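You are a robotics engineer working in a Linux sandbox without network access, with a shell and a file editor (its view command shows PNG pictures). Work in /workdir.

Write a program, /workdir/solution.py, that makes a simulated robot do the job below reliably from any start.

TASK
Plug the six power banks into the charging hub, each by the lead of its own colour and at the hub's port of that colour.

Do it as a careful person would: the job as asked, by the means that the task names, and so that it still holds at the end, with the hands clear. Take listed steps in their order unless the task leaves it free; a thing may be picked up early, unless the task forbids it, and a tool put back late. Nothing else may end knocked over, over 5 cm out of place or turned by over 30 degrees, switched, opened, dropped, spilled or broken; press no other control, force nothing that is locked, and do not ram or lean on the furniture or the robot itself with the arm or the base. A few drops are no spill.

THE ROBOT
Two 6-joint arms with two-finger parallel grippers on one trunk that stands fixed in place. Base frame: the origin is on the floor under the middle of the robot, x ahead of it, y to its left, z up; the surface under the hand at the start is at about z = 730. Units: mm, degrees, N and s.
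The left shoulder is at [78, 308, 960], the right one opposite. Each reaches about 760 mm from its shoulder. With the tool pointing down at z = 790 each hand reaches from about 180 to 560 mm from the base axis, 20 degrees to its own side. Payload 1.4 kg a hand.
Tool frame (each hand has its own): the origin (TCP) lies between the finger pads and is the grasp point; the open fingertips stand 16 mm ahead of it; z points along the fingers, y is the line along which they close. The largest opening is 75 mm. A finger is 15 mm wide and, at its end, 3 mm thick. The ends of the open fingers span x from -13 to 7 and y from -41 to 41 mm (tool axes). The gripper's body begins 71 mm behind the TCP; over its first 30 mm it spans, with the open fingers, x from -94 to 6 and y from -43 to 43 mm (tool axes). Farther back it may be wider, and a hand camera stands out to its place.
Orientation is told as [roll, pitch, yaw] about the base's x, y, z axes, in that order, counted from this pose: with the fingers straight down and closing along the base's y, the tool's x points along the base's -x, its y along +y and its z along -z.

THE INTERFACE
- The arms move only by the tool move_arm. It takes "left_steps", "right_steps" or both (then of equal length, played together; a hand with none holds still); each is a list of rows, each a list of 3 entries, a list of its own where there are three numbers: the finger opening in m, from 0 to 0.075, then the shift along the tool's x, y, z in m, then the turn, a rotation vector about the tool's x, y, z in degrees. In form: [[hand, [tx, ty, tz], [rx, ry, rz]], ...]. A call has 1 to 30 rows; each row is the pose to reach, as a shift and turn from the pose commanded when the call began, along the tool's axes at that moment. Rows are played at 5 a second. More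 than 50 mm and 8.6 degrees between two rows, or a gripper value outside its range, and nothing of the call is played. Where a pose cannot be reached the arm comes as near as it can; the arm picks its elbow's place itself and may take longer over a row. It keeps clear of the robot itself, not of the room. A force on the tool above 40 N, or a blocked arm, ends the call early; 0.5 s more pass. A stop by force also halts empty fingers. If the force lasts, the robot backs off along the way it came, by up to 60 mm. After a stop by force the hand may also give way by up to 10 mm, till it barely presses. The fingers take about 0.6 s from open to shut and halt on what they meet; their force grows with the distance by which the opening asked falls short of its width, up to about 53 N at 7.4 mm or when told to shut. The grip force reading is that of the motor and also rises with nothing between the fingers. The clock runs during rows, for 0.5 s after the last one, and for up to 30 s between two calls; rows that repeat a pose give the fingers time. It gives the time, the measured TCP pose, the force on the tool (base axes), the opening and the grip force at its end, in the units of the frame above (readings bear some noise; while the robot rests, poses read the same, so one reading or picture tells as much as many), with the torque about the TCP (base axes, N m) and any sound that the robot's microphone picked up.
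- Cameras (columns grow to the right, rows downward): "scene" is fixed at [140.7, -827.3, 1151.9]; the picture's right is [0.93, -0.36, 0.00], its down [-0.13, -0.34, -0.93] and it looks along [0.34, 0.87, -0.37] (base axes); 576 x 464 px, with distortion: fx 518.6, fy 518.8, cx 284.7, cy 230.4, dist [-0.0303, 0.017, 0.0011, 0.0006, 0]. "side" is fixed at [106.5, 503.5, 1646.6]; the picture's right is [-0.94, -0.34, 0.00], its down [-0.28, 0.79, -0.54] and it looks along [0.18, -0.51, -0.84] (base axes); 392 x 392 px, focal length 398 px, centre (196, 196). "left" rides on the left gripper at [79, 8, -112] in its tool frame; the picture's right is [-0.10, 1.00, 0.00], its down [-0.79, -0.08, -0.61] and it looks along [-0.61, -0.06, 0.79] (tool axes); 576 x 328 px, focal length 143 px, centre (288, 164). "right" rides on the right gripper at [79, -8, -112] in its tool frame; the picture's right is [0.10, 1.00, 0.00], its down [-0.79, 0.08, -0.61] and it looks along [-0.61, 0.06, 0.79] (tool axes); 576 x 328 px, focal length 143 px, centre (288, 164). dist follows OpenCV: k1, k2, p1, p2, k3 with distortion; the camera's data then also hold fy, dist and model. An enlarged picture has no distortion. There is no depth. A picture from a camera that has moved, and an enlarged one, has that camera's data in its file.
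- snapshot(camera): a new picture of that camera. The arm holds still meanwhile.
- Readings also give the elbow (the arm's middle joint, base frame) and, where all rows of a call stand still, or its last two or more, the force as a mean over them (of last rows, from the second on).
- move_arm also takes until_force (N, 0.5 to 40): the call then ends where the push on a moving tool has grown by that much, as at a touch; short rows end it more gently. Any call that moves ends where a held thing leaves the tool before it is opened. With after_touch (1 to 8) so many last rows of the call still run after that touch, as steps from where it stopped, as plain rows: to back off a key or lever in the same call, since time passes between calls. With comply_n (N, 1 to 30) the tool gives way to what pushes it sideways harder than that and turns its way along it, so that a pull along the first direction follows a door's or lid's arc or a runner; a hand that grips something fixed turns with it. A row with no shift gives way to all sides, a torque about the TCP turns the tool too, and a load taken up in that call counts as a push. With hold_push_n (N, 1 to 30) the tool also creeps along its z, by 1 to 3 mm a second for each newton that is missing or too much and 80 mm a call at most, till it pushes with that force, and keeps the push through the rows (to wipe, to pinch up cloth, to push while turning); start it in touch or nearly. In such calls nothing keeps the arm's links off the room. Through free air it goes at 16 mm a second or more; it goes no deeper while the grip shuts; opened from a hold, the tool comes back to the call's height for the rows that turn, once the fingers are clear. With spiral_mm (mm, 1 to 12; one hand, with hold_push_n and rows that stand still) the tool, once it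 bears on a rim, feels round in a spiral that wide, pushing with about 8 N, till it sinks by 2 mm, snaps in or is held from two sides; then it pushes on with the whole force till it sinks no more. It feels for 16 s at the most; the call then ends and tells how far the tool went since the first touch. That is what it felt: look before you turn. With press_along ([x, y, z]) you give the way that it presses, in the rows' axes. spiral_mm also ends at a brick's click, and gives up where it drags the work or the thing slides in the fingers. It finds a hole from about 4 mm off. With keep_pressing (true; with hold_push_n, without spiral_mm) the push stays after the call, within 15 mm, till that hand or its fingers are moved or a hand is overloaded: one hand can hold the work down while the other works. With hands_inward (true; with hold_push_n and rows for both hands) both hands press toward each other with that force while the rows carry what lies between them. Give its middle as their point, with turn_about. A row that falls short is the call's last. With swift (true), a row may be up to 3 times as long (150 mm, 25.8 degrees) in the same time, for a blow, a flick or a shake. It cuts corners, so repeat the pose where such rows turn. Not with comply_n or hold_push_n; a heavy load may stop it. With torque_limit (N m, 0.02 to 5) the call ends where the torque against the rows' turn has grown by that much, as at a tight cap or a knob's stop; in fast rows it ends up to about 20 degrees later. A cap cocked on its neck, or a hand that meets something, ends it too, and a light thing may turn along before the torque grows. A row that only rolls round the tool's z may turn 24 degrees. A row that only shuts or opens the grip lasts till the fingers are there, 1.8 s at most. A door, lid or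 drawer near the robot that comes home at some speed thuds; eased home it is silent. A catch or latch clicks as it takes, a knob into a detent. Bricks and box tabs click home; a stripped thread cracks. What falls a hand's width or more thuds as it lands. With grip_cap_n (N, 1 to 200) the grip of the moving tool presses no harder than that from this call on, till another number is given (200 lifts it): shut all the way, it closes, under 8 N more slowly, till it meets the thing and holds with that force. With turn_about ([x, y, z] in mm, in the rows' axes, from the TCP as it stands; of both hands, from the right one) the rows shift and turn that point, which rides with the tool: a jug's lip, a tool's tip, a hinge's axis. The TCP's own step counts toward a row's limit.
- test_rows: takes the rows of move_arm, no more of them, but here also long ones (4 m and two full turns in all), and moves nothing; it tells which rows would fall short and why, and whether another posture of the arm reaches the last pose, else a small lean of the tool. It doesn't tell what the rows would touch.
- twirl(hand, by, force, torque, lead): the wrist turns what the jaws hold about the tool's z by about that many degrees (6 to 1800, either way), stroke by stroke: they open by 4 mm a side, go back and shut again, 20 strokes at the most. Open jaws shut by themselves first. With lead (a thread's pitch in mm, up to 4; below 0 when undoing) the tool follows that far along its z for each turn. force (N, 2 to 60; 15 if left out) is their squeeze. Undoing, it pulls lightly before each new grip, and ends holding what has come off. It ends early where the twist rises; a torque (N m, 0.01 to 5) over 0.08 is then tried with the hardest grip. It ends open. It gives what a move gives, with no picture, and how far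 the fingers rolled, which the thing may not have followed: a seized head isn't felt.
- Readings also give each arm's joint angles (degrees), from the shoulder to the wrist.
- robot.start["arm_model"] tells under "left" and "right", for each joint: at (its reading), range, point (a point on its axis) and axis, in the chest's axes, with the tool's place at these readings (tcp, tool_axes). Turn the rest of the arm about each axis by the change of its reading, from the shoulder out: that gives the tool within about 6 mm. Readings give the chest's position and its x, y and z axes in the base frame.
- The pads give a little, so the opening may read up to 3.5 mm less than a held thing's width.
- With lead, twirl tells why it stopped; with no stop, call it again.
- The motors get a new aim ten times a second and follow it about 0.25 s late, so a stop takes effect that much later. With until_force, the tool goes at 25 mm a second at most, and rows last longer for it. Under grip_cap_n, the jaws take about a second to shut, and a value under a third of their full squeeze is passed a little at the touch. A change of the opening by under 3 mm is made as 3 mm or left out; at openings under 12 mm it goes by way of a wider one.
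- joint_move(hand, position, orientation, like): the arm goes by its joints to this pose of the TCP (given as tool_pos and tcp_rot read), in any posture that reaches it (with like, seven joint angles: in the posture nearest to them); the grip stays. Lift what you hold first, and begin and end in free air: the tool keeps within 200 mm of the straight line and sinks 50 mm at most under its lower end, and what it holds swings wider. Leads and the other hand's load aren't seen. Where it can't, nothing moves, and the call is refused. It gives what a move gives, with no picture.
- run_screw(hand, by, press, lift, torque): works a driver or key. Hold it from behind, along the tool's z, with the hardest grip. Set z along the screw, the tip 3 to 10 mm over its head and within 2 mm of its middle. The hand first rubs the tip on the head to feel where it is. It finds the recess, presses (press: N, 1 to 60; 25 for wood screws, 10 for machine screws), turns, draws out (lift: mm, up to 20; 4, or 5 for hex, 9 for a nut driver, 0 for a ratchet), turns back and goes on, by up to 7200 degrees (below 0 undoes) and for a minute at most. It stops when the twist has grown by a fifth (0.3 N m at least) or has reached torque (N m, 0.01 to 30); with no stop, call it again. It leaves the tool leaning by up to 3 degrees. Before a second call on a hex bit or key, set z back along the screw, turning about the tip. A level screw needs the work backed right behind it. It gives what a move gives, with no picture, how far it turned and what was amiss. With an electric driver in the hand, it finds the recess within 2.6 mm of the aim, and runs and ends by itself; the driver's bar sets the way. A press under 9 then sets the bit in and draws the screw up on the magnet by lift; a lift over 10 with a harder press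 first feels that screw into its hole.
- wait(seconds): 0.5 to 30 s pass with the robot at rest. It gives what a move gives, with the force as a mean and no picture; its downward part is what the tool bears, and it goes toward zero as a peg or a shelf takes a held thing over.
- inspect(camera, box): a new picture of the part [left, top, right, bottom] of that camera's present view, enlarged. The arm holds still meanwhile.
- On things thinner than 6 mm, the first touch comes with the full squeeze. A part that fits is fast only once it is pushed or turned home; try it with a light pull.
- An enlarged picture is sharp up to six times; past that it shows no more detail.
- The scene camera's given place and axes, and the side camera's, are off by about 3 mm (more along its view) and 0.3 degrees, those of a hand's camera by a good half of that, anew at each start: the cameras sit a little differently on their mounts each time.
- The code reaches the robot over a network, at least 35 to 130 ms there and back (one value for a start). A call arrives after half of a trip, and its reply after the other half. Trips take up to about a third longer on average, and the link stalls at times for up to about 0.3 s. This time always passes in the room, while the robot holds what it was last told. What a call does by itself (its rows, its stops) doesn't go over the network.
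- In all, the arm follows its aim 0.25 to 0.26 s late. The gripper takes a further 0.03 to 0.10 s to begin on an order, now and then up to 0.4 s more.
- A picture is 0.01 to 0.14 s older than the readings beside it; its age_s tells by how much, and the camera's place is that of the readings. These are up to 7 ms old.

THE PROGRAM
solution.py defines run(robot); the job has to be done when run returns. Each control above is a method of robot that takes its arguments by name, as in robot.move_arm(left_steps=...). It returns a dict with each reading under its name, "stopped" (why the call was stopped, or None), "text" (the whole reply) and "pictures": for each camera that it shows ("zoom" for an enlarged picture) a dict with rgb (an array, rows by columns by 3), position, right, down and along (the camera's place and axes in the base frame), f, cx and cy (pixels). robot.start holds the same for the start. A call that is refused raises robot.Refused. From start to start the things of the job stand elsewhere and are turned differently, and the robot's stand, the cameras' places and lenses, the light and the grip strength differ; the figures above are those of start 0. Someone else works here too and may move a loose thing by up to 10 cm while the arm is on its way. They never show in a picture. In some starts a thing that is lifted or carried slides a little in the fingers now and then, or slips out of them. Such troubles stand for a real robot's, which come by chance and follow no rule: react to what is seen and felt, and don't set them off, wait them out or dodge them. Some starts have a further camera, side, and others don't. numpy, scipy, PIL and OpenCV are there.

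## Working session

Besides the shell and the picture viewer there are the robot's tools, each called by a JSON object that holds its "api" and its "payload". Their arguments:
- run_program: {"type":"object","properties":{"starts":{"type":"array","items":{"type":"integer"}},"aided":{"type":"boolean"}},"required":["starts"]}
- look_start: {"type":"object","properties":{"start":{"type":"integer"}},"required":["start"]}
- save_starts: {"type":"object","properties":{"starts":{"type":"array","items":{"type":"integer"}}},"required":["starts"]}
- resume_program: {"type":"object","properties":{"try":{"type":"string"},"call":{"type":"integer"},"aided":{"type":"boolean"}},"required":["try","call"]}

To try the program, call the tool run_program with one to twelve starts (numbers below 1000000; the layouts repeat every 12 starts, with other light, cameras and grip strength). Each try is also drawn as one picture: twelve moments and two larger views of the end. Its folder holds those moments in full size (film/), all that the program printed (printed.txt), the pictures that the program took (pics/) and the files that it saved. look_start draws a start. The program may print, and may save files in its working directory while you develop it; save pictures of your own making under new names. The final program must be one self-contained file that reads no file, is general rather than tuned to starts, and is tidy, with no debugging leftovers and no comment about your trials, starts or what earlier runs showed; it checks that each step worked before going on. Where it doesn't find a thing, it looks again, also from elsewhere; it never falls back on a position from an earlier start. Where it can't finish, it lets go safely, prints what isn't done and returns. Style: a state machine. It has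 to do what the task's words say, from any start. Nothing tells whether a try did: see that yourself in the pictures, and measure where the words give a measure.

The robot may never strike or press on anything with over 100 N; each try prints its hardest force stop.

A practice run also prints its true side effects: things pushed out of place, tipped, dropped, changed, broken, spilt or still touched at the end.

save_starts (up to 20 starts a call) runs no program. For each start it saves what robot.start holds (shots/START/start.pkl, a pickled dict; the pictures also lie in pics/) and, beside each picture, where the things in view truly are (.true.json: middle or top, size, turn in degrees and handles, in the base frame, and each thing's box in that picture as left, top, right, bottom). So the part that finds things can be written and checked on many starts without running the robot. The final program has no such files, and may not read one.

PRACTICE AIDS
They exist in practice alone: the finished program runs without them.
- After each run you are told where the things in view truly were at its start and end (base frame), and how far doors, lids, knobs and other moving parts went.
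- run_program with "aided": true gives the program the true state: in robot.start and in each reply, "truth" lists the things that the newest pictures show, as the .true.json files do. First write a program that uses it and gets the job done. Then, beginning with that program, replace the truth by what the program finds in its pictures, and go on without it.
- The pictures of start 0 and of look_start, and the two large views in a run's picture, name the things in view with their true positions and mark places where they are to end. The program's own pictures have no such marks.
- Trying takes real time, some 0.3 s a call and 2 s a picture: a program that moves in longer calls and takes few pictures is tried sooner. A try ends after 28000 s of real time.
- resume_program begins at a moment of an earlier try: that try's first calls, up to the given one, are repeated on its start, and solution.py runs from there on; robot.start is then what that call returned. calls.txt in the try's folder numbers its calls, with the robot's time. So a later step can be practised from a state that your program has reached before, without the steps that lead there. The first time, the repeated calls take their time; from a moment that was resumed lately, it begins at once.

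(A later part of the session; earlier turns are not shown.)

View /workdir/v/all_side.png

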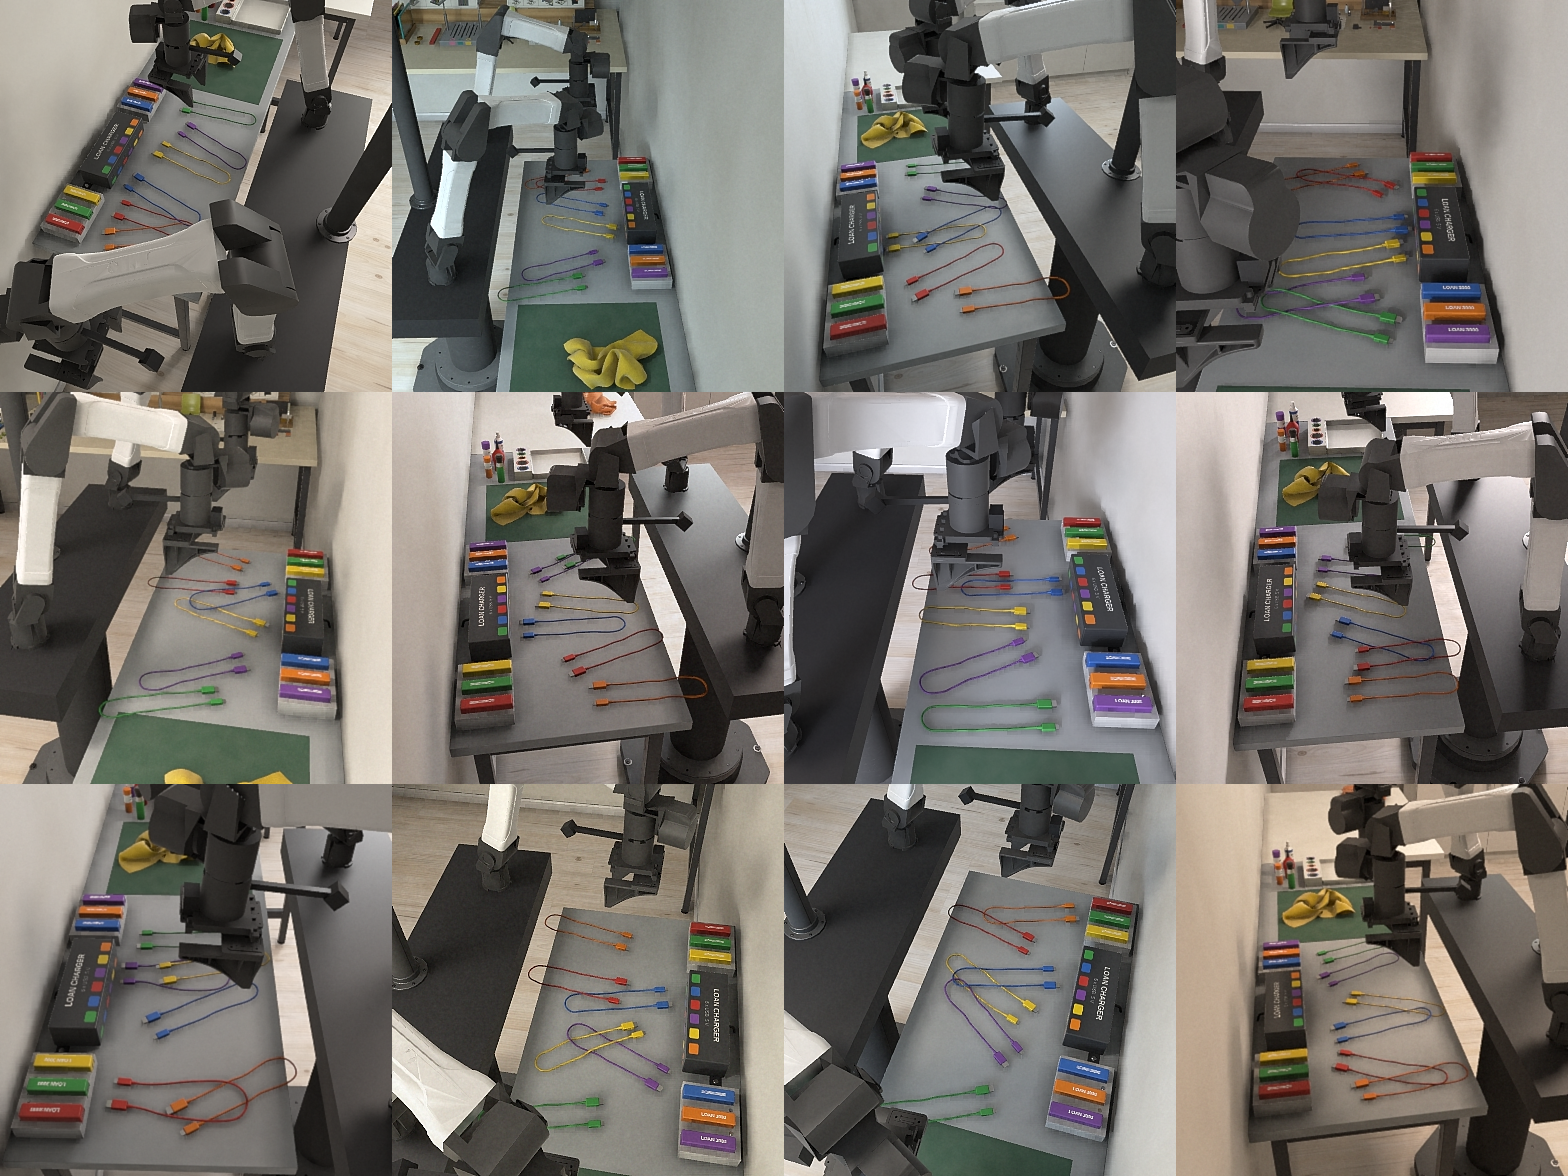

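View /workdir/v/all_scene.png

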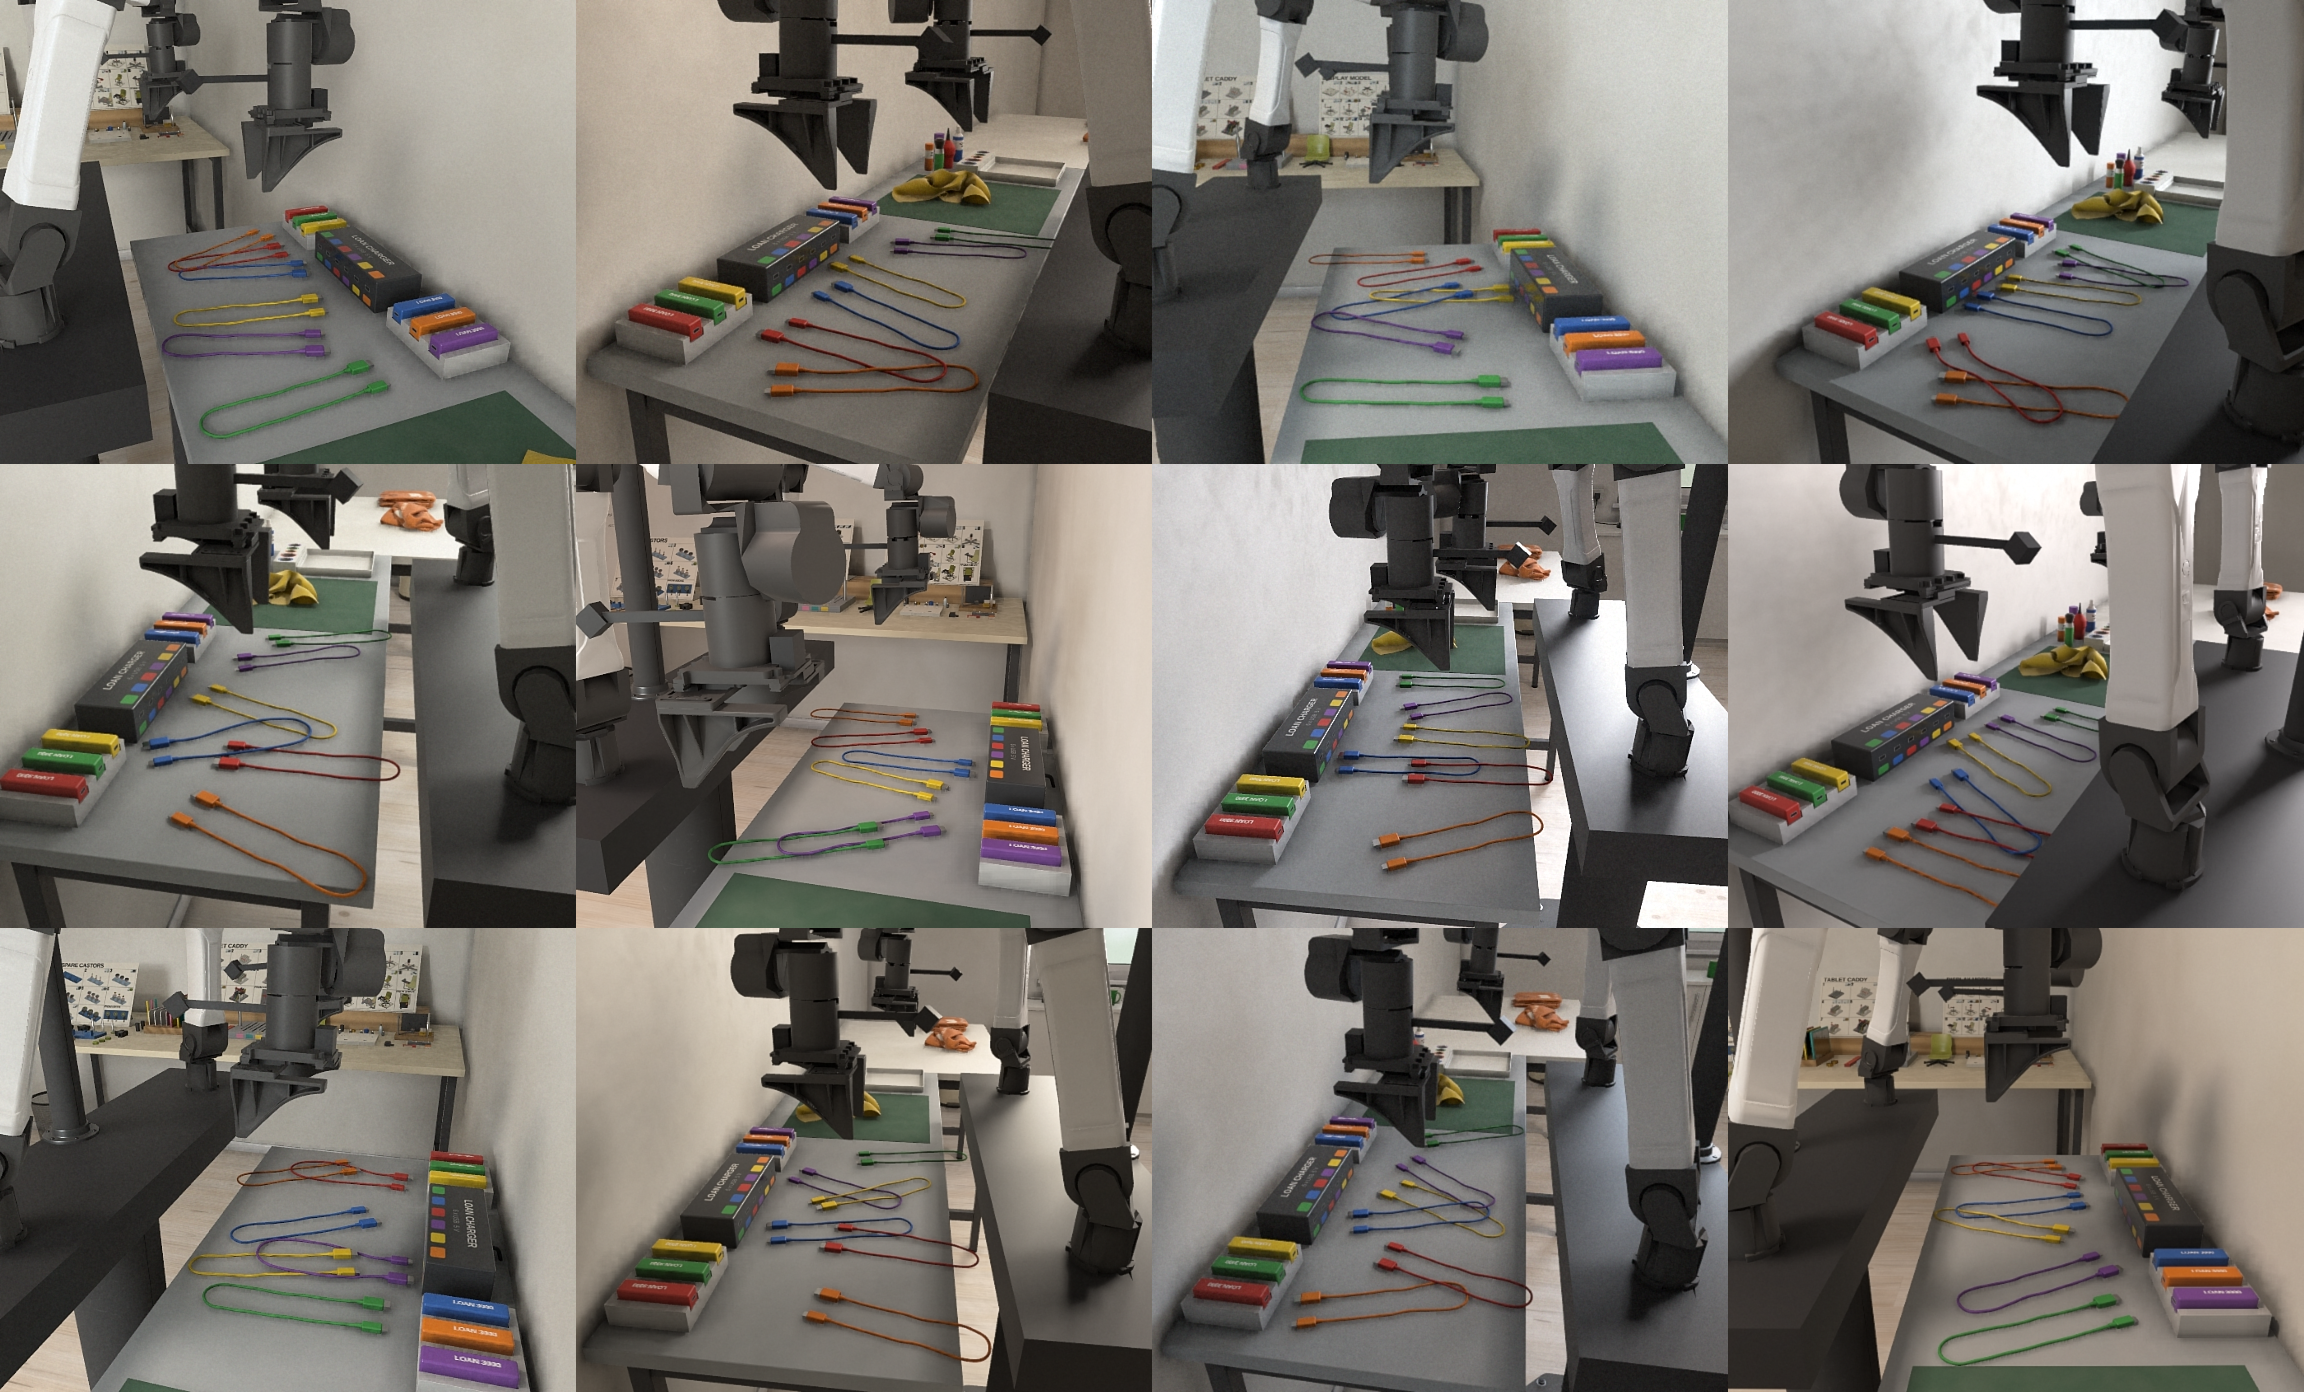

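View /workdir/v/a.png

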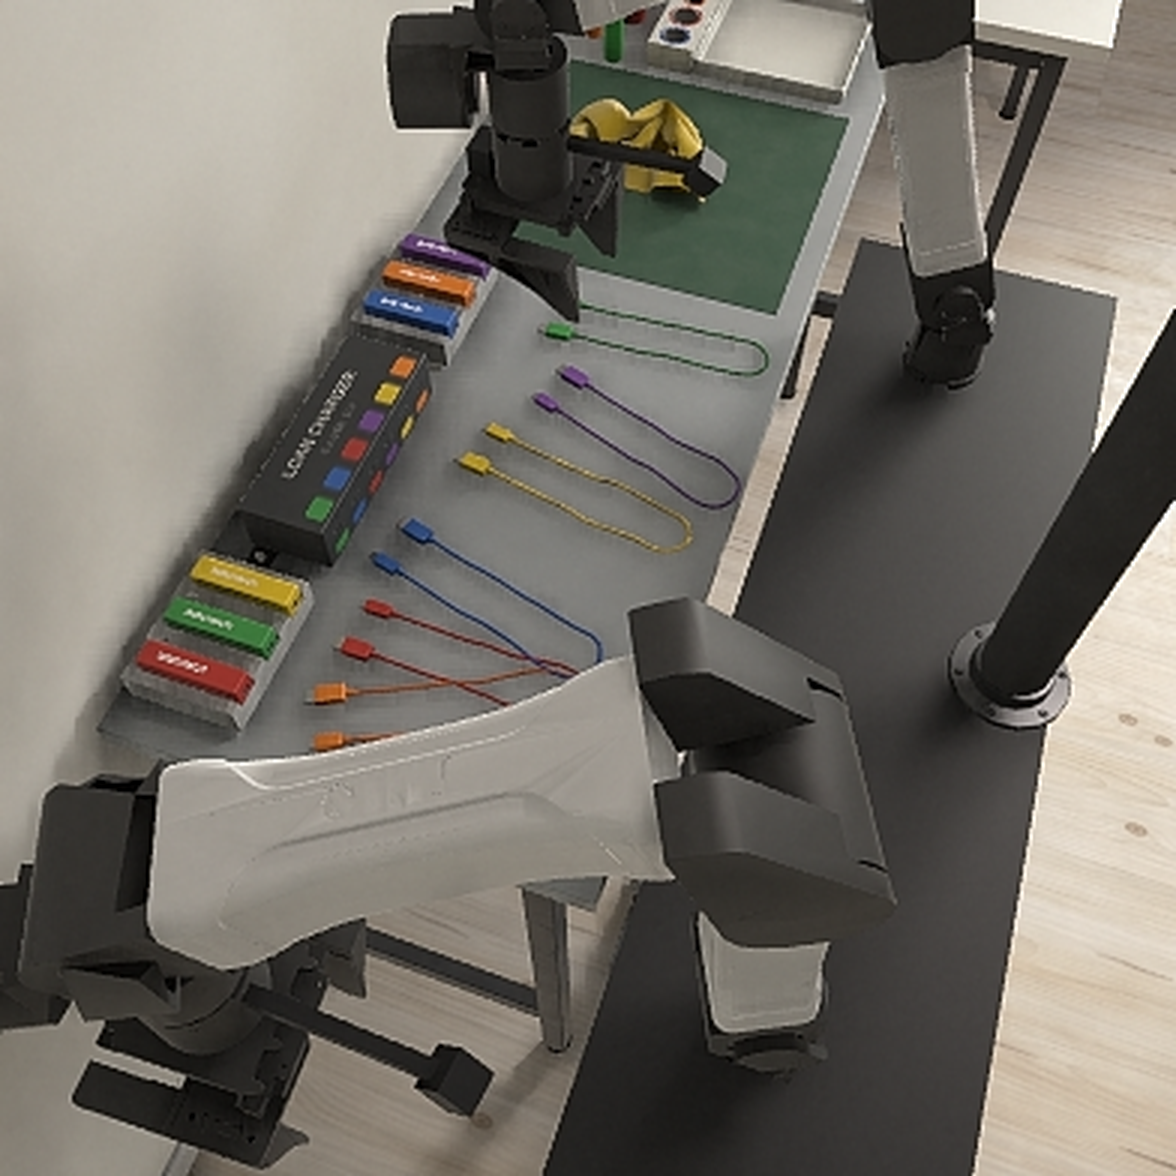

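```bash
cd /workdir; python3 -c "
import json,pickle
for i in range(12):
    T={}
    for c in ['scene','side','left','right']:
        for t in json.load(open(f'shots/{i}/pics/000_{c}.true.json'))['things']: T[t['name']]=t
    s=pickle.load(open(f'shots/{i}/start.pkl','rb'))
    print('---',i,len(T),s['left_tool_pos'],s['right_tool_pos'],s['chest position'],s['pictures']['scene']['position'],s['pictures']['side']['position'])
    for n,t in sorted(T.items()):
        if 'lead' in n: continue
        print('  ',n,{k:v for k,v in t.items() if k not in('name','box')})
" | cut -c1-220 | head -120
```

```text
--- 0 16 [286.9, 425.9, 967.9] [349.6, -183.6, 968.6] [0.0, 0.1, 960.0] [ 140.7 -827.3 1151.9] [ 106.5  503.5 1646.6]
   blue large plug {'centre': [473.0, -48.0, 734.0], 'size': [16.0, 9.0, 43.0], 'yaw': -105.0, 'tilt': 90, 'foot_top_z': [730.0, 739.0]}
   blue small plug {'centre': [484.0, -5.0, 734.0], 'size': [12.0, 8.0, 38.0], 'yaw': -105.0, 'tilt': 90, 'foot_top_z': [730.0, 738.0]}
   orange large plug {'centre': [474.0, 134.0, 734.0], 'size': [16.0, 9.0, 43.0], 'yaw': -64.0, 'tilt': 90, 'foot_top_z': [730.0, 739.0]}
   orange small plug {'centre': [455.0, 173.0, 734.0], 'size': [12.0, 8.0, 38.0], 'yaw': -64.0, 'tilt': 90, 'foot_top_z': [730.0, 738.0]}
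   purple large plug {'centre': [400.0, -277.0, 734.0], 'size': [16.0, 9.0, 43.0], 'yaw': -109.0, 'tilt': 90, 'foot_top_z': [730.0, 739.0]}
   purple small plug {'centre': [414.0, -236.0, 734.0], 'size': [12.0, 8.0, 38.0], 'yaw': -109.0, 'tilt': 90, 'foot_top_z': [730.0, 738.0]}
   red large plug {'centre': [472.0, 85.0, 734.0], 'size': [16.0, 9.0, 43.0], 'yaw': -91.0, 'tilt': 90, 'foot_top_z': [730.0, 739.0]}
   red small plug {'centre': [471.0, 41.0, 734.0], 'size': [12.0, 8.0, 38.0], 'yaw': -91.0, 'tilt': 90, 'foot_top_z': [730.0, 738.0]}
   yellow large plug {'centre': [453.0, -140.0, 734.0], 'size': [16.0, 9.0, 43.0], 'yaw': -100.0, 'tilt': 90, 'foot_top_z': [730.0, 739.0]}
   yellow small plug {'centre': [445.0, -183.0, 734.0], 'size': [12.0, 8.0, 38.0], 'yaw': -100.0, 'tilt': 90, 'foot_top_z': [730.0, 738.0]}
--- 1 16 [354.5, 267.0, 967.9] [315.4, -106.6, 969.2] [0.0, -0.0, 960.1] [  94.5  799.2 1105.9] [  390.7 -1220.   1816.5]
   blue large plug {'centre': [455.0, 75.0, 734.0], 'size': [16.0, 9.0, 43.0], 'yaw': -109.0, 'tilt': 90, 'foot_top_z': [730.0, 739.0]}
   blue small plug {'centre': [469.0, 117.0, 734.0], 'size': [12.0, 8.0, 38.0], 'yaw': -109.0, 'tilt': 90, 'foot_top_z': [730.0, 738.0]}
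   orange large plug {'centre': [415.0, 303.0, 734.0], 'size': [16.0, 9.0, 43.0], 'yaw': -70.0, 'tilt': 90, 'foot_top_z': [730.0, 739.0]}
   orange small plug {'centre': [397.0, 340.0, 734.0], 'size': [12.0, 8.0, 38.0], 'yaw': -62.0, 'tilt': 90, 'foot_top_z': [730.0, 738.0]}
   purple large plug {'centre': [444.0, -140.0, 734.0], 'size': [16.0, 9.0, 43.0], 'yaw': -72.0, 'tilt': 90, 'foot_top_z': [730.0, 739.0]}
   purple small plug {'centre': [430.0, -98.0, 734.0], 'size': [12.0, 8.0, 38.0], 'yaw': -72.0, 'tilt': 90, 'foot_top_z': [730.0, 738.0]}
   red large plug {'centre': [471.0, 245.0, 734.0], 'size': [16.0, 9.0, 43.0], 'yaw': -92.0, 'tilt': 90, 'foot_top_z': [730.0, 739.0]}
   red small plug {'centre': [458.0, 201.0, 734.0], 'size': [12.0, 8.0, 38.0], 'yaw': -86.0, 'tilt': 90, 'foot_top_z': [730.0, 738.0]}
   yellow large plug {'centre': [495.0, 11.0, 734.0], 'size': [16.0, 9.0, 43.0], 'yaw': -107.0, 'tilt': 90, 'foot_top_z': [730.0, 739.0]}
   yellow small plug {'centre': [482.0, -31.0, 734.0], 'size': [12.0, 8.0, 38.0], 'yaw': -107.0, 'tilt': 90, 'foot_top_z': [730.0, 738.0]}
--- 2 16 [311.4, 116.3, 968.9] [300.2, -145.5, 968.8] [0.1, -0.0, 960.1] [ 324.5 -886.  1083.2] [ 462.9  648.  1361.2]
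   blue large plug {'centre': [438.0, -20.0, 735.0], 'size': [16.0, 9.0, 43.0], 'yaw': -63.0, 'tilt': 87, 'foot_top_z': [730.0, 741.0]}
   blue small plug {'centre': [422.0, 23.0, 735.0], 'size': [12.0, 8.0, 38.0], 'yaw': -70.0, 'tilt': 87, 'foot_top_z': [730.0, 740.0]}
   orange large plug {'centre': [371.0, 160.0, 734.0], 'size': [16.0, 9.0, 43.0], 'yaw': -93.0, 'tilt': 90, 'foot_top_z': [730.0, 739.0]}
   orange small plug {'centre': [374.0, 204.0, 734.0], 'size': [12.0, 8.0, 38.0], 'yaw': -93.0, 'tilt': 90, 'foot_top_z': [730.0, 738.0]}
   purple large plug {'centre': [387.0, -205.0, 734.0], 'size': [16.0, 9.0, 43.0], 'yaw': -119.0, 'tilt': 90, 'foot_top_z': [730.0, 739.0]}
   purple small plug {'centre': [405.0, -165.0, 734.0], 'size': [12.0, 8.0, 38.0], 'yaw': -116.0, 'tilt': 90, 'foot_top_z': [730.0, 738.0]}
   red large plug {'centre': [458.0, 147.0, 734.0], 'size': [16.0, 9.0, 43.0], 'yaw': -71.0, 'tilt': 90, 'foot_top_z': [730.0, 739.0]}
   red small plug {'centre': [473.0, 106.0, 734.0], 'size': [12.0, 8.0, 38.0], 'yaw': -71.0, 'tilt': 90, 'foot_top_z': [730.0, 738.0]}
   yellow large plug {'centre': [504.0, 2.0, 734.0], 'size': [16.0, 9.0, 43.0], 'yaw': -91.0, 'tilt': 90, 'foot_top_z': [730.0, 739.0]}
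   yellow small plug {'centre': [502.0, -42.0, 734.0], 'size': [12.0, 8.0, 38.0], 'yaw': -91.0, 'tilt': 90, 'foot_top_z': [730.0, 738.0]}
--- 3 16 [288.2, 166.8, 1026.9] [273.5, -452.1, 966.2] [-0.1, 0.1, 960.2] [  56.2  712.2 1132.9] [ 458.3 -818.7 1381.3]
   blue large plug {'centre': [504.0, 32.0, 734.0], 'size': [16.0, 9.0, 43.0], 'yaw': -83.0, 'tilt': 90, 'foot_top_z': [730.0, 739.0]}
   blue small plug {'centre': [498.0, 76.0, 734.0], 'size': [12.0, 8.0, 38.0], 'yaw': -83.0, 'tilt': 90, 'foot_top_z': [730.0, 738.0]}
   orange large plug {'centre': [412.0, 243.0, 734.0], 'size': [16.0, 9.0, 43.0], 'yaw': -67.0, 'tilt': 90, 'foot_top_z': [730.0, 739.0]}
   orange small plug {'centre': [394.0, 284.0, 734.0], 'size': [12.0, 8.0, 38.0], 'yaw': -67.0, 'tilt': 90, 'foot_top_z': [730.0, 738.0]}
   purple large plug {'centre': [440.0, -161.0, 735.0], 'size': [16.0, 9.0, 43.0], 'yaw': -77.0, 'tilt': 87, 'foot_top_z': [730.0, 741.0]}
   purple small plug {'centre': [422.0, -107.0, 734.0], 'size': [12.0, 8.0, 38.0], 'yaw': -81.0, 'tilt': 90, 'foot_top_z': [730.0, 738.0]}
   red large plug {'centre': [483.0, 196.0, 734.0], 'size': [16.0, 9.0, 43.0], 'yaw': -129.0, 'tilt': 90, 'foot_top_z': [730.0, 739.0]}
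   red small plug {'centre': [455.0, 162.0, 734.0], 'size': [12.0, 8.0, 38.0], 'yaw': -129.0, 'tilt': 90, 'foot_top_z': [730.0, 738.0]}
   yellow large plug {'centre': [486.0, -12.0, 734.0], 'size': [16.0, 9.0, 43.0], 'yaw': -75.0, 'tilt': 90, 'foot_top_z': [730.0, 739.0]}
   yellow small plug {'centre': [497.0, -54.0, 734.0], 'size': [12.0, 8.0, 38.0], 'yaw': -75.0, 'tilt': 90, 'foot_top_z': [730.0, 738.0]}
--- 4 16 [344.1, 194.7, 968.6] [302.5, -139.8, 969.0] [0.1, 0.1, 960.1] [ 210.6  761.2 1175. ] [  497.2 -1022.2  1494. ]
   blue large plug {'centre': [499.0, 113.0, 734.0], 'size': [16.0, 9.0, 43.0], 'yaw': -62.0, 'tilt': 90, 'foot_top_z': [730.0, 739.0]}
   blue small plug {'centre': [479.0, 152.0, 734.0], 'size': [12.0, 8.0, 38.0], 'yaw': -62.0, 'tilt': 90, 'foot_top_z': [730.0, 738.0]}
   orange large plug {'centre': [400.0, 220.0, 734.0], 'size': [16.0, 9.0, 43.0], 'yaw': -113.0, 'tilt': 90, 'foot_top_z': [730.0, 739.0]}
   orange small plug {'centre': [417.0, 261.0, 734.0], 'size': [12.0, 8.0, 38.0], 'yaw': -113.0, 'tilt': 90, 'foot_top_z': [730.0, 738.0]}
   purple large plug {'centre': [449.0, -182.0, 734.0], 'size': [16.0, 9.0, 43.0], 'yaw': -69.0, 'tilt': 90, 'foot_top_z': [730.0, 739.0]}
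   purple small plug {'centre': [436.0, -139.0, 734.0], 'size': [12.0, 8.0, 38.0], 'yaw': -59.0, 'tilt': 90, 'foot_top_z': [730.0, 738.0]}
   red large plug {'centre': [393.0, 144.0, 734.0], 'size': [16.0, 9.0, 43.0], 'yaw': -90.0, 'tilt': 90, 'foot_top_z': [730.0, 739.0]}
   red small plug {'centre': [393.0, 100.0, 734.0], 'size': [12.0, 8.0, 38.0], 'yaw': -90.0, 'tilt': 90, 'foot_top_z': [730.0, 738.0]}
   yellow large plug {'centre': [478.0, -15.0, 734.0], 'size': [16.0, 9.0, 43.0], 'yaw': -112.0, 'tilt': 90, 'foot_top_z': [730.0, 739.0]}
   yellow small plug {'centre': [462.0, -56.0, 734.0], 'size': [12.0, 8.0, 38.0], 'yaw': -112.0, 'tilt': 90, 'foot_top_z': [730.0, 738.0]}
--- 5 16 [310.9, 244.8, 968.3] [287.9, -426.0, 965.6] [0.1, -0.1, 959.9] [ 529.8 -869.7 1180. ] [ 484.5  988.7 1548.3]
   blue large plug {'centre': [489.0, 60.0, 734.0], 'size': [16.0, 9.0, 43.0], 'yaw': -92.0, 'tilt': 90, 'foot_top_z': [730.0, 739.0]}
   blue small plug {'centre': [491.0, 104.0, 734.0], 'size': [12.0, 8.0, 38.0], 'yaw': -92.0, 'tilt': 90, 'foot_top_z': [730.0, 738.0]}
   orange large plug {'centre': [361.0, 270.0, 734.0], 'size': [16.0, 9.0, 43.0], 'yaw': -91.0, 'tilt': 90, 'foot_top_z': [730.0, 739.0]}
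   orange small plug {'centre': [361.0, 314.0, 734.0], 'size': [12.0, 8.0, 38.0], 'yaw': -91.0, 'tilt': 90, 'foot_top_z': [730.0, 738.0]}
   purple large plug {'centre': [460.0, -136.0, 734.0], 'size': [16.0, 9.0, 43.0], 'yaw': -64.0, 'tilt': 90, 'foot_top_z': [730.0, 739.0]}
   purple small plug {'centre': [440.0, -97.0, 734.0], 'size': [12.0, 8.0, 38.0], 'yaw': -62.0, 'tilt': 90, 'foot_top_z': [730.0, 738.0]}
   red large plug {'centre': [396.0, 227.0, 734.0], 'size': [16.0, 9.0, 43.0], 'yaw': -71.0, 'tilt': 90, 'foot_top_z': [730.0, 739.0]}
   red small plug {'centre': [410.0, 186.0, 734.0], 'size': [12.0, 8.0, 38.0], 'yaw': -71.0, 'tilt': 90, 'foot_top_z': [730.0, 738.0]}
   yellow large plug {'centre': [450.0, 6.0, 734.0], 'size': [16.0, 9.0, 43.0], 'yaw': -105.0, 'tilt': 90, 'foot_top_z': [730.0, 739.0]}
   yellow small plug {'centre': [439.0, -36.0, 734.0], 'size': [12.0, 8.0, 38.0], 'yaw': -105.0, 'tilt': 90, 'foot_top_z': [730.0, 738.0]}
--- 6 16 [326.9, 221.1, 968.3] [269.6, -46.9, 968.6] [-0.1, -0.0, 960.0] [ 272.7  852.7 1208.1] [ 348.6 -557.8 1413.4]
   blue large plug {'centre': [497.0, 137.0, 734.0], 'size': [16.0, 9.0, 43.0], 'yaw': -86.0, 'tilt': 90, 'foot_top_z': [730.0, 739.0]}
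   blue small plug {'centre': [493.0, 180.0, 734.0], 'size': [12.0, 8.0, 38.0], 'yaw': -86.0, 'tilt': 90, 'foot_top_z': [730.0, 738.0]}
   orange large plug {'centre': [394.0, 335.0, 734.0], 'size': [16.0, 9.0, 43.0], 'yaw': -66.0, 'tilt': 90, 'foot_top_z': [730.0, 739.0]}
   orange small plug {'centre': [376.0, 375.0, 734.0], 'size': [12.0, 8.0, 38.0], 'yaw': -66.0, 'tilt': 90, 'foot_top_z': [730.0, 738.0]}
   purple large plug {'centre': [424.0, -50.0, 734.0], 'size': [16.0, 9.0, 43.0], 'yaw': -64.0, 'tilt': 90, 'foot_top_z': [730.0, 739.0]}
   purple small plug {'centre': [405.0, -11.0, 734.0], 'size': [12.0, 8.0, 38.0], 'yaw': -64.0, 'tilt': 90, 'foot_top_z': [730.0, 738.0]}
   red large plug {'centre': [378.0, 193.0, 734.0], 'size': [16.0, 9.0, 43.0], 'yaw': -87.0, 'tilt': 90, 'foot_top_z': [730.0, 739.0]}
   red small plug {'centre': [378.0, 149.0, 734.0], 'size': [12.0, 8.0, 38.0], 'yaw': -87.0, 'tilt': 90, 'foot_top_z': [730.0, 738.0]}
   yellow large plug {'centre': [413.0, 75.0, 734.0], 'size': [16.0, 9.0, 43.0], 'yaw': -91.0, 'tilt': 90, 'foot_top_z': [730.0, 739.0]}
   yellow small plug {'centre': [412.0, 31.0, 734.0], 'size': [12.0, 8.0, 38.0], 'yaw': -91.0, 'tilt': 90, 'foot_top_z': [730.0, 738.0]}
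--- 7 16 [315.8, 238.1, 991.9] [284.8, -425.9, 966.5] [0.1, 0.2, 959.9] [  -9.   700.  1168.5] [ 428.9  918.3 1657.9]
   blue large plug {'centre': [419.0, 86.0, 734.0], 'size': [16.0, 9.0, 43.0], 'yaw': -116.0, 'tilt': 90, 'foot_top_z': [730.0, 739.0]}
   blue small plug {'centre': [437.0, 126.0, 734.0], 'size': [12.0, 8.0, 38.0], 'yaw': -116.0, 'tilt': 90, 'foot_top_z': [730.0, 738.0]}
   orange large plug {'centre': [408.0, 255.0, 734.0], 'size': [16.0, 9.0, 43.0], 'yaw': -89.0, 'tilt': 90, 'foot_top_z': [730.0, 739.0]}
   orange small plug {'centre': [407.0, 299.0, 734.0], 'size': [12.0, 8.0, 38.0], 'yaw': -89.0, 'tilt': 90, 'foot_top_z': [730.0, 738.0]}
   purple large plug {'centre': [454.0, -135.0, 734.0], 'size': [16.0, 9.0, 43.0], 'yaw': -102.0, 'tilt': 90, 'foot_top_z': [730.0, 739.0]}
   purple small plug {'centre': [464.0, -92.0, 734.0], 'size': [12.0, 8.0, 38.0], 'yaw': -103.0, 'tilt': 90, 'foot_top_z': [730.0, 738.0]}
   red large plug {'centre': [387.0, 220.0, 734.0], 'size': [16.0, 9.0, 43.0], 'yaw': -87.0, 'tilt': 90, 'foot_top_z': [730.0, 739.0]}
   red small plug {'centre': [382.0, 174.0, 735.0], 'size': [12.0, 8.0, 38.0], 'yaw': -86.0, 'tilt': 87, 'foot_top_z': [730.0, 740.0]}
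   yellow large plug {'centre': [486.0, 3.0, 734.0], 'size': [16.0, 9.0, 43.0], 'yaw': -113.0, 'tilt': 90, 'foot_top_z': [730.0, 739.0]}
   yellow small plug {'centre': [468.0, -37.0, 734.0], 'size': [12.0, 8.0, 38.0], 'yaw': -113.0, 'tilt': 90, 'foot_top_z': [730.0, 738.0]}
--- 8 16 [291.6, 162.5, 994.4] [309.3, -124.9, 969.4] [-0.1, 0.0, 960.0] [ 507.7 -711.3 1181.2] [ 346.6  624.2 1454.9]
   blue large plug {'centre': [441.0, 48.0, 734.0], 'size': [16.0, 9.0, 43.0], 'yaw': -61.0, 'tilt': 90, 'foot_top_z': [730.0, 739.0]}
   blue small plug {'centre': [419.0, 86.0, 734.0], 'size': [12.0, 8.0, 38.0], 'yaw': -61.0, 'tilt': 90, 'foot_top_z': [730.0, 738.0]}
   orange large plug {'centre': [384.0, 232.0, 734.0], 'size': [16.0, 9.0, 43.0], 'yaw': -60.0, 'tilt': 90, 'foot_top_z': [730.0, 739.0]}
   orange small plug {'centre': [361.0, 270.0, 734.0], 'size': [12.0, 8.0, 38.0], 'yaw': -60.0, 'tilt': 90, 'foot_top_z': [730.0, 738.0]}
   purple large plug {'centre': [498.0, -88.0, 734.0], 'size': [16.0, 9.0, 43.0], 'yaw': -88.0, 'tilt': 90, 'foot_top_z': [730.0, 739.0]}
   purple small plug {'centre': [496.0, -44.0, 734.0], 'size': [12.0, 8.0, 38.0], 'yaw': -88.0, 'tilt': 90, 'foot_top_z': [730.0, 738.0]}
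   red large plug {'centre': [481.0, 232.0, 734.0], 'size': [16.0, 9.0, 43.0], 'yaw': -95.0, 'tilt': 90, 'foot_top_z': [730.0, 739.0]}
   red small plug {'centre': [477.0, 188.0, 734.0], 'size': [12.0, 8.0, 38.0], 'yaw': -95.0, 'tilt': 90, 'foot_top_z': [730.0, 738.0]}
   yellow large plug {'centre': [416.0, -48.0, 734.0], 'size': [16.0, 9.0, 43.0], 'yaw': -75.0, 'tilt': 90, 'foot_top_z': [730.0, 739.0]}
   yellow small plug {'centre': [427.0, -91.0, 734.0], 'size': [12.0, 8.0, 38.0], 'yaw': -75.0, 'tilt': 90, 'foot_top_z': [730.0, 738.0]}
--- 9 16 [344.6, 192.1, 968.6] [284.8, -431.2, 965.7] [-0.1, -0.1, 960.0] [ 270.3  773.7 1185.5] [ 425.6 -573.8 1634.7]
   blue large plug {'centre': [481.0, 95.0, 734.0], 'size': [16.0, 9.0, 43.0], 'yaw': -77.0, 'tilt': 90, 'foot_top_z': [730.0, 739.0]}
   blue small plug {'centre': [470.0, 138.0, 734.0], 'size': [12.0, 8.0, 38.0], 'yaw': -78.0, 'tilt': 90, 'foot_top_z': [730.0, 738.0]}
   orange large plug {'centre': [369.0, 255.0, 734.0], 'size': [16.0, 9.0, 43.0], 'yaw': -103.0, 'tilt': 90, 'foot_top_z': [730.0, 739.0]}
   orange small plug {'centre': [378.0, 298.0, 734.0], 'size': [12.0, 8.0, 38.0], 'yaw': -103.0, 'tilt': 90, 'foot_top_z': [730.0, 738.0]}
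   purple large plug {'centre': [473.0, -103.0, 734.0], 'size': [16.0, 9.0, 43.0], 'yaw': -115.0, 'tilt': 90, 'foot_top_z': [730.0, 739.0]}
   purple small plug {'centre': [492.0, -63.0, 734.0], 'size': [12.0, 8.0, 38.0], 'yaw': -115.0, 'tilt': 90, 'foot_top_z': [730.0, 738.0]}
   red large plug {'centre': [382.0, 147.0, 734.0], 'size': [16.0, 9.0, 43.0], 'yaw': -96.0, 'tilt': 90, 'foot_top_z': [730.0, 739.0]}
   red small plug {'centre': [371.0, 90.0, 734.0], 'size': [12.0, 8.0, 38.0], 'yaw': -95.0, 'tilt': 89, 'foot_top_z': [730.0, 739.0]}
   yellow large plug {'centre': [410.0, 26.0, 735.0], 'size': [16.0, 9.0, 43.0], 'yaw': -66.0, 'tilt': 87, 'foot_top_z': [730.0, 741.0]}
   yellow small plug {'centre': [432.0, 8.0, 735.0], 'size': [12.0, 8.0, 38.0], 'yaw': -61.0, 'tilt': 87, 'foot_top_z': [730.0, 740.0]}
--- 10 16 [343.4, 193.6, 968.1] [282.9, -431.5, 966.9] [0.1, -0.0, 960.1] [ 236.9  769.7 1235. ] [ 487.5 -545.5 1643.2]
   blue large plug {'centre': [478.0, 73.0, 734.0], 'size': [16.0, 9.0, 43.0], 'yaw': -75.0, 'tilt': 90, 'foot_top_z': [730.0, 739.0]}
   blue small plug {'centre': [464.0, 116.0, 734.0], 'size': [12.0, 8.0, 38.0], 'yaw': -75.0, 'tilt': 90, 'foot_top_z': [730.0, 738.0]}
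   orange large plug {'centre': [489.0, 278.0, 734.0], 'size': [16.0, 9.0, 43.0], 'yaw': -73.0, 'tilt': 90, 'foot_top_z': [730.0, 739.0]}
   orange small plug {'centre': [477.0, 320.0, 734.0], 'size': [12.0, 8.0, 38.0], 'yaw': -72.0, 'tilt': 90, 'foot_top_z': [730.0, 738.0]}
   purple large plug {'centre': [415.0, -129.0, 734.0], 'size': [16.0, 9.0, 43.0], 'yaw': -128.0, 'tilt': 90, 'foot_top_z': [730.0, 739.0]}
   purple small plug {'centre': [441.0, -94.0, 734.0], 'size': [12.0, 8.0, 38.0], 'yaw': -128.0, 'tilt': 90, 'foot_top_z': [730.0, 738.0]}
   red large plug {'centre': [402.0, 195.0, 735.0], 'size': [16.0, 9.0, 43.0], 'yaw': -109.0, 'tilt': 89, 'foot_top_z': [730.0, 740.0]}
   red small plug {'centre': [398.0, 152.0, 734.0], 'size': [12.0, 8.0, 38.0], 'yaw': -108.0, 'tilt': 90, 'foot_top_z': [730.0, 738.0]}
   yellow large plug {'centre': [445.0, 9.0, 734.0], 'size': [16.0, 9.0, 43.0], 'yaw': -114.0, 'tilt': 90, 'foot_top_z': [730.0, 739.0]}
```

{"api": "look_start", "payload": {"start": 7}}

```text
t: 0.0
left_tool_pos: [315.8, 238.1, 991.9]
left_tcp_rot: [0.2, -0.1, 0.2]
left_ft_force: [0.4, 0.5, -0.6]
left_wrist_torque: [0.02, 0.03, 0.01]
left_finger_gap: 75.0
left_finger_force: 0.0
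left_joint angles: [11.8, 7.4, 0.0, 94.0, 78.6, 90.2, 11.9]
left_elbow: [112.9, 289.0, 1221.9]
right_tool_pos: [284.8, -425.9, 966.5]
right_tcp_rot: [-0.4, 0.3, -0.1]
right_ft_force: [-0.7, -0.6, 0.4]
right_wrist_torque: [-0.01, 0.0, 0.01]
right_finger_gap: 75.0
right_finger_force: 0.0
right_joint angles: [-24.9, 5.6, 0.0, 101.9, 72.7, 90.5, -24.8]
right_elbow: [102.0, -319.1, 1223.1]
chest position: [0.1, 0.2, 959.9]
chest axes: [[1.0, 0.0004, 0.0], [-0.0004, 1.0, 0.0], [0.0, 0.0, 1.0]]
pictures: runs/002_start7/pics/000_scene.png, runs/002_start7/pics/000_right.png, runs/002_start7/pics/000_left.png, runs/002_start7/pics/000_side.png
```

```bash
cd /workdir; cat > lib0.py <<'EOF'
import numpy as np, pickle, time
from scipy.spatial.transform import Rotation as Rot
R0=np.diag([-1.,1.,-1.])
def rpy2R(rpy): return Rot.from_euler('xyz',rpy,degrees=True).as_matrix()@R0
def R2rpy(R): return Rot.from_matrix(R@R0.T).as_euler('xyz',degrees=True)
class Arm:
    def __init__(s,robot,side,st):
        s.robot=robot; s.side=side; s.st=st; s.gap=0.075
    @property
    def p(s): return np.array(s.st['r'][s.side+'_tool_pos'])
    @property
    def R(s): return rpy2R(s.st['r'][s.side+'_tcp_rot'])
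    def rows(s,p,R,n=None,gap=None,step=40,astep=7):
        if gap is not None: s.gap=gap
        d=s.R.T@(np.array(p)-s.p); rv=Rot.from_matrix(s.R.T@R).as_rotvec(degrees=True)
        n=n or max(1,int(np.ceil(max(np.linalg.norm(d)/step,np.linalg.norm(rv)/astep))))
        return [[s.gap,list(d*k/n/1000),list(rv*k/n)] for k in range(1,n+1)]
    def go(s,p,R,n=None,gap=None,**kw):
        r=s.robot.move_arm(**{s.side+'_steps':s.rows(p,R,n,gap)},**kw)
        s.st['r']=r
        print(s.side,'go',np.round(p,1),np.round(R2rpy(R),1),'->',s.p,r[s.side+'_tcp_rot'],r[s.side+'_ft_force'],r['stopped'],r['t'])
        return r
EOF
cat lib0.py > solution.py; cat >> solution.py <<'EOF'
def run(robot):
    st={'r':robot.start}
    L=Arm(robot,'left',st); Rr=Arm(robot,'right',st)
    t0=time.time()
    r=Rr.go([470,-130,820],rpy2R([0,-25,0]))
    print(r['text']); print(r.keys(), r['pictures'].keys(), time.time()-t0)
    r=Rr.go([470,-130,820],rpy2R([0,-25,0]))
    r=robot.snapshot(camera='right'); print(r['text'],time.time()-t0)
    print([t['name'] for t in r.get('truth',[])] if isinstance(r.get('truth'),list) else r.get('truth'))
    r=robot.inspect(camera='right',box=[192,60,384,170]); print(r['text'],time.time()-t0)
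    print({k:(v if k!='rgb' else v.shape) for k,v in r['pictures']['zoom'].items()})
    r=Rr.go([490,-100,775],rpy2R([0,-25,0]))
    r=Rr.go([490,-100,775],rpy2R([0,-25,0]))
    r=robot.snapshot(camera='right')
    print(r.get('truth'))
    for box in ([240,110,336,206],[240,130,336,185],[200,20,376,120]):
        r=robot.inspect(camera='right',box=box)
        print({k:(v if k!='rgb' else v.shape) for k,v in r['pictures']['zoom'].items()},time.time()-t0)
    r=robot.inspect(camera='scene',box=[280,180,520,400])
    print({k:(v if k!='rgb' else v.shape) for k,v in r['pictures']['zoom'].items()},time.time()-t0)
EOF
```

```text
(no output)
```

{"api": "run_program", "payload": {"starts": [0], "aided": true}}

```text
start 0: the program ran to its end; ended at 6 s after 11 calls; force stops 0; side effects: none; picture: runs/003_start0/film.png
truly, at the start (base frame, mm): orange lead middle [355.0, 100.0, 732.0]; orange large plug middle [474.0, 134.0, 734.0], turned -64.0 degrees; orange small plug middle [455.0, 173.0, 734.0], turned -64.0 degrees; red lead middle [349.0, 65.0, 732.0]; red large plug middle [472.0, 85.0, 734.0], turned -91.0 degrees; red small plug middle [471.0, 41.0, 734.0], turned -91.0 degrees; blue lead middle [361.0, 6.0, 732.0]; blue large plug middle [473.0, -48.0, 734.0], turned -105.0 degrees; blue small plug middle [484.0, -5.0, 734.0], turned -105.0 degrees; yellow lead middle [329.0, -140.0, 732.0]; yellow large plug middle [453.0, -140.0, 734.0], turned -100.0 degrees; yellow small plug middle [445.0, -183.0, 734.0], turned -100.0 degrees; purple lead middle [292.0, -216.0, 732.0]; purple large plug middle [400.0, -277.0, 734.0], turned -109.0 degrees; purple small plug middle [414.0, -236.0, 734.0], turned -109.0 degrees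; green lead middle [317.0, -361.0, 732.0]
truly, at the end (base frame, mm): orange lead middle [355.0, 100.0, 732.0]; orange large plug middle [474.0, 134.0, 734.0], turned -64.0 degrees; orange small plug middle [455.0, 173.0, 734.0], turned -64.0 degrees; red lead middle [349.0, 65.0, 732.0]; red large plug middle [472.0, 85.0, 734.0], turned -91.0 degrees; red small plug middle [471.0, 41.0, 734.0], turned -91.0 degrees; blue lead middle [361.0, 6.0, 732.0]; blue large plug middle [473.0, -48.0, 734.0], turned -105.0 degrees; blue small plug middle [484.0, -5.0, 734.0], turned -105.0 degrees; yellow lead middle [329.0, -140.0, 732.0]; yellow large plug middle [453.0, -140.0, 734.0], turned -100.0 degrees; yellow small plug middle [445.0, -183.0, 734.0], turned -100.0 degrees; purple lead middle [292.0, -216.0, 732.0]; purple large plug middle [400.0, -277.0, 734.0], turned -109.0 degrees; purple small plug middle [414.0, -236.0, 734.0], turned -109.0 degrees; green lead middle [317.0, -361.0, 732.0]
g', 'centre': [473.0, -48.0, 734.0], 'size': [16.0, 9.0, 43.0], 'yaw': -105.0, 'tilt': 90, 'foot_top_z': [730.0, 739.0]}, {'name': 'blue small plug', 'centre': [484.0, -5.0, 734.0], 'size': [12.0, 8.0, 38.0], 'yaw': -105.0, 'tilt': 90, 'foot_top_z': [730.0, 738.0]}, {'name': 'yellow lead', 'centre': [329.0, -140.0, 732.0], 'corners': [[237.0, -139.0, 732.0], [428.0, -180.0, 734.0], [434.0, -136.0, 734.0], [243.0, -109.0, 732.0]], 'top_z': 734.0}, {'name': 'yellow large plug', 'centre': [453.0, -140.0, 734.0], 'size': [16.0, 9.0, 43.0], 'yaw': -100.0, 'tilt': 90, 'foot_top_z': [730.0, 739.0]}, {'name': 'yellow small plug', 'centre': [445.0, -183.0, 734.0], 'size': [12.0, 8.0, 38.0], 'yaw': -100.0, 'tilt': 90, 'foot_top_z': [730.0, 738.0]}, {'name': 'purple lead', 'centre':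 [292.0, -216.0, 732.0], 'corners': [[207.0, -205.0, 732.0], [382.0, -271.0, 734.0], [398.0, -230.0, 734.0], [219.0, -171.0, 732.0]], 'top_z': 734.0}, {'name': 'purple large plug', 'centre': [400.0, -277.0, 734.0], 'size': [16.0, 9.0, 43.0], 'yaw': -109.0, 'tilt': 90, 'foot_top_z': [730.0, 739.0]}, {'name': 'purple small plug', 'centre': [414.0, -236.0, 734.0], 'size': [12.0, 8.0, 38.0], 'yaw': -109.0, 'tilt': 90, 'foot_top_z': [730.0, 738.0]}, {'name': 'green lead', 'centre': [317.0, -361.0, 732.0], 'corners': [[226.0, -349.0, 732.0], [231.0, -383.0, 732.0], [423.0, -377.0, 734.0], [419.0, -333.0, 734.0]], 'top_z': 734.0}]
{'position': array([ 373.7, -106.2,  841.9]), 'right': array([-0.0864,  0.9953, -0.0431]), 'down': array([0.4489, 0.0775, 0.8902]), 'along': array([ 0.8894,  0.0576, -0.4536]), 'f': 488.7, 'cx': 288.0, 'cy': 184.5, 'age_s': 0.026, 'rgb': (328, 576, 3)} 5.230201482772827
{'position': array([ 373.7, -106.2,  841.9]), 'right': array([-0.0864,  0.9953, -0.0431]), 'down': array([0.449 , 0.0775, 0.8901]), 'along': array([ 0.8894,  0.0576, -0.4536]), 'f': 853.1, 'cx': 288.0, 'cy': 202.8, 'age_s': 0.033, 'rgb': (328, 576, 3)} 5.654165983200073
{'position': array([ 373.7, -106.2,  841.9]), 'right': array([-0.0864,  0.9953, -0.0431]), 'down': array([0.449 , 0.0775, 0.8901]), 'along': array([ 0.8894,  0.0576, -0.4536]), 'f': 468.1, 'cx': 288.0, 'cy': 471.6, 'age_s': 0.036, 'rgb': (328, 576, 3)} 6.051217317581177
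{'position': array([ 140.7, -827.3, 1151.9]), 'right': array([ 0.9326, -0.3609,  0.    ]), 'down': array([-0.1329, -0.3434, -0.9297]), 'along': array([ 0.3355,  0.8671, -0.3682]), 'f': 1080.2, 'cx': 46.2, 'cy': 105.7, 'age_s': 0.044, 'rgb': (461, 576, 3)} 6.62129282951355
```

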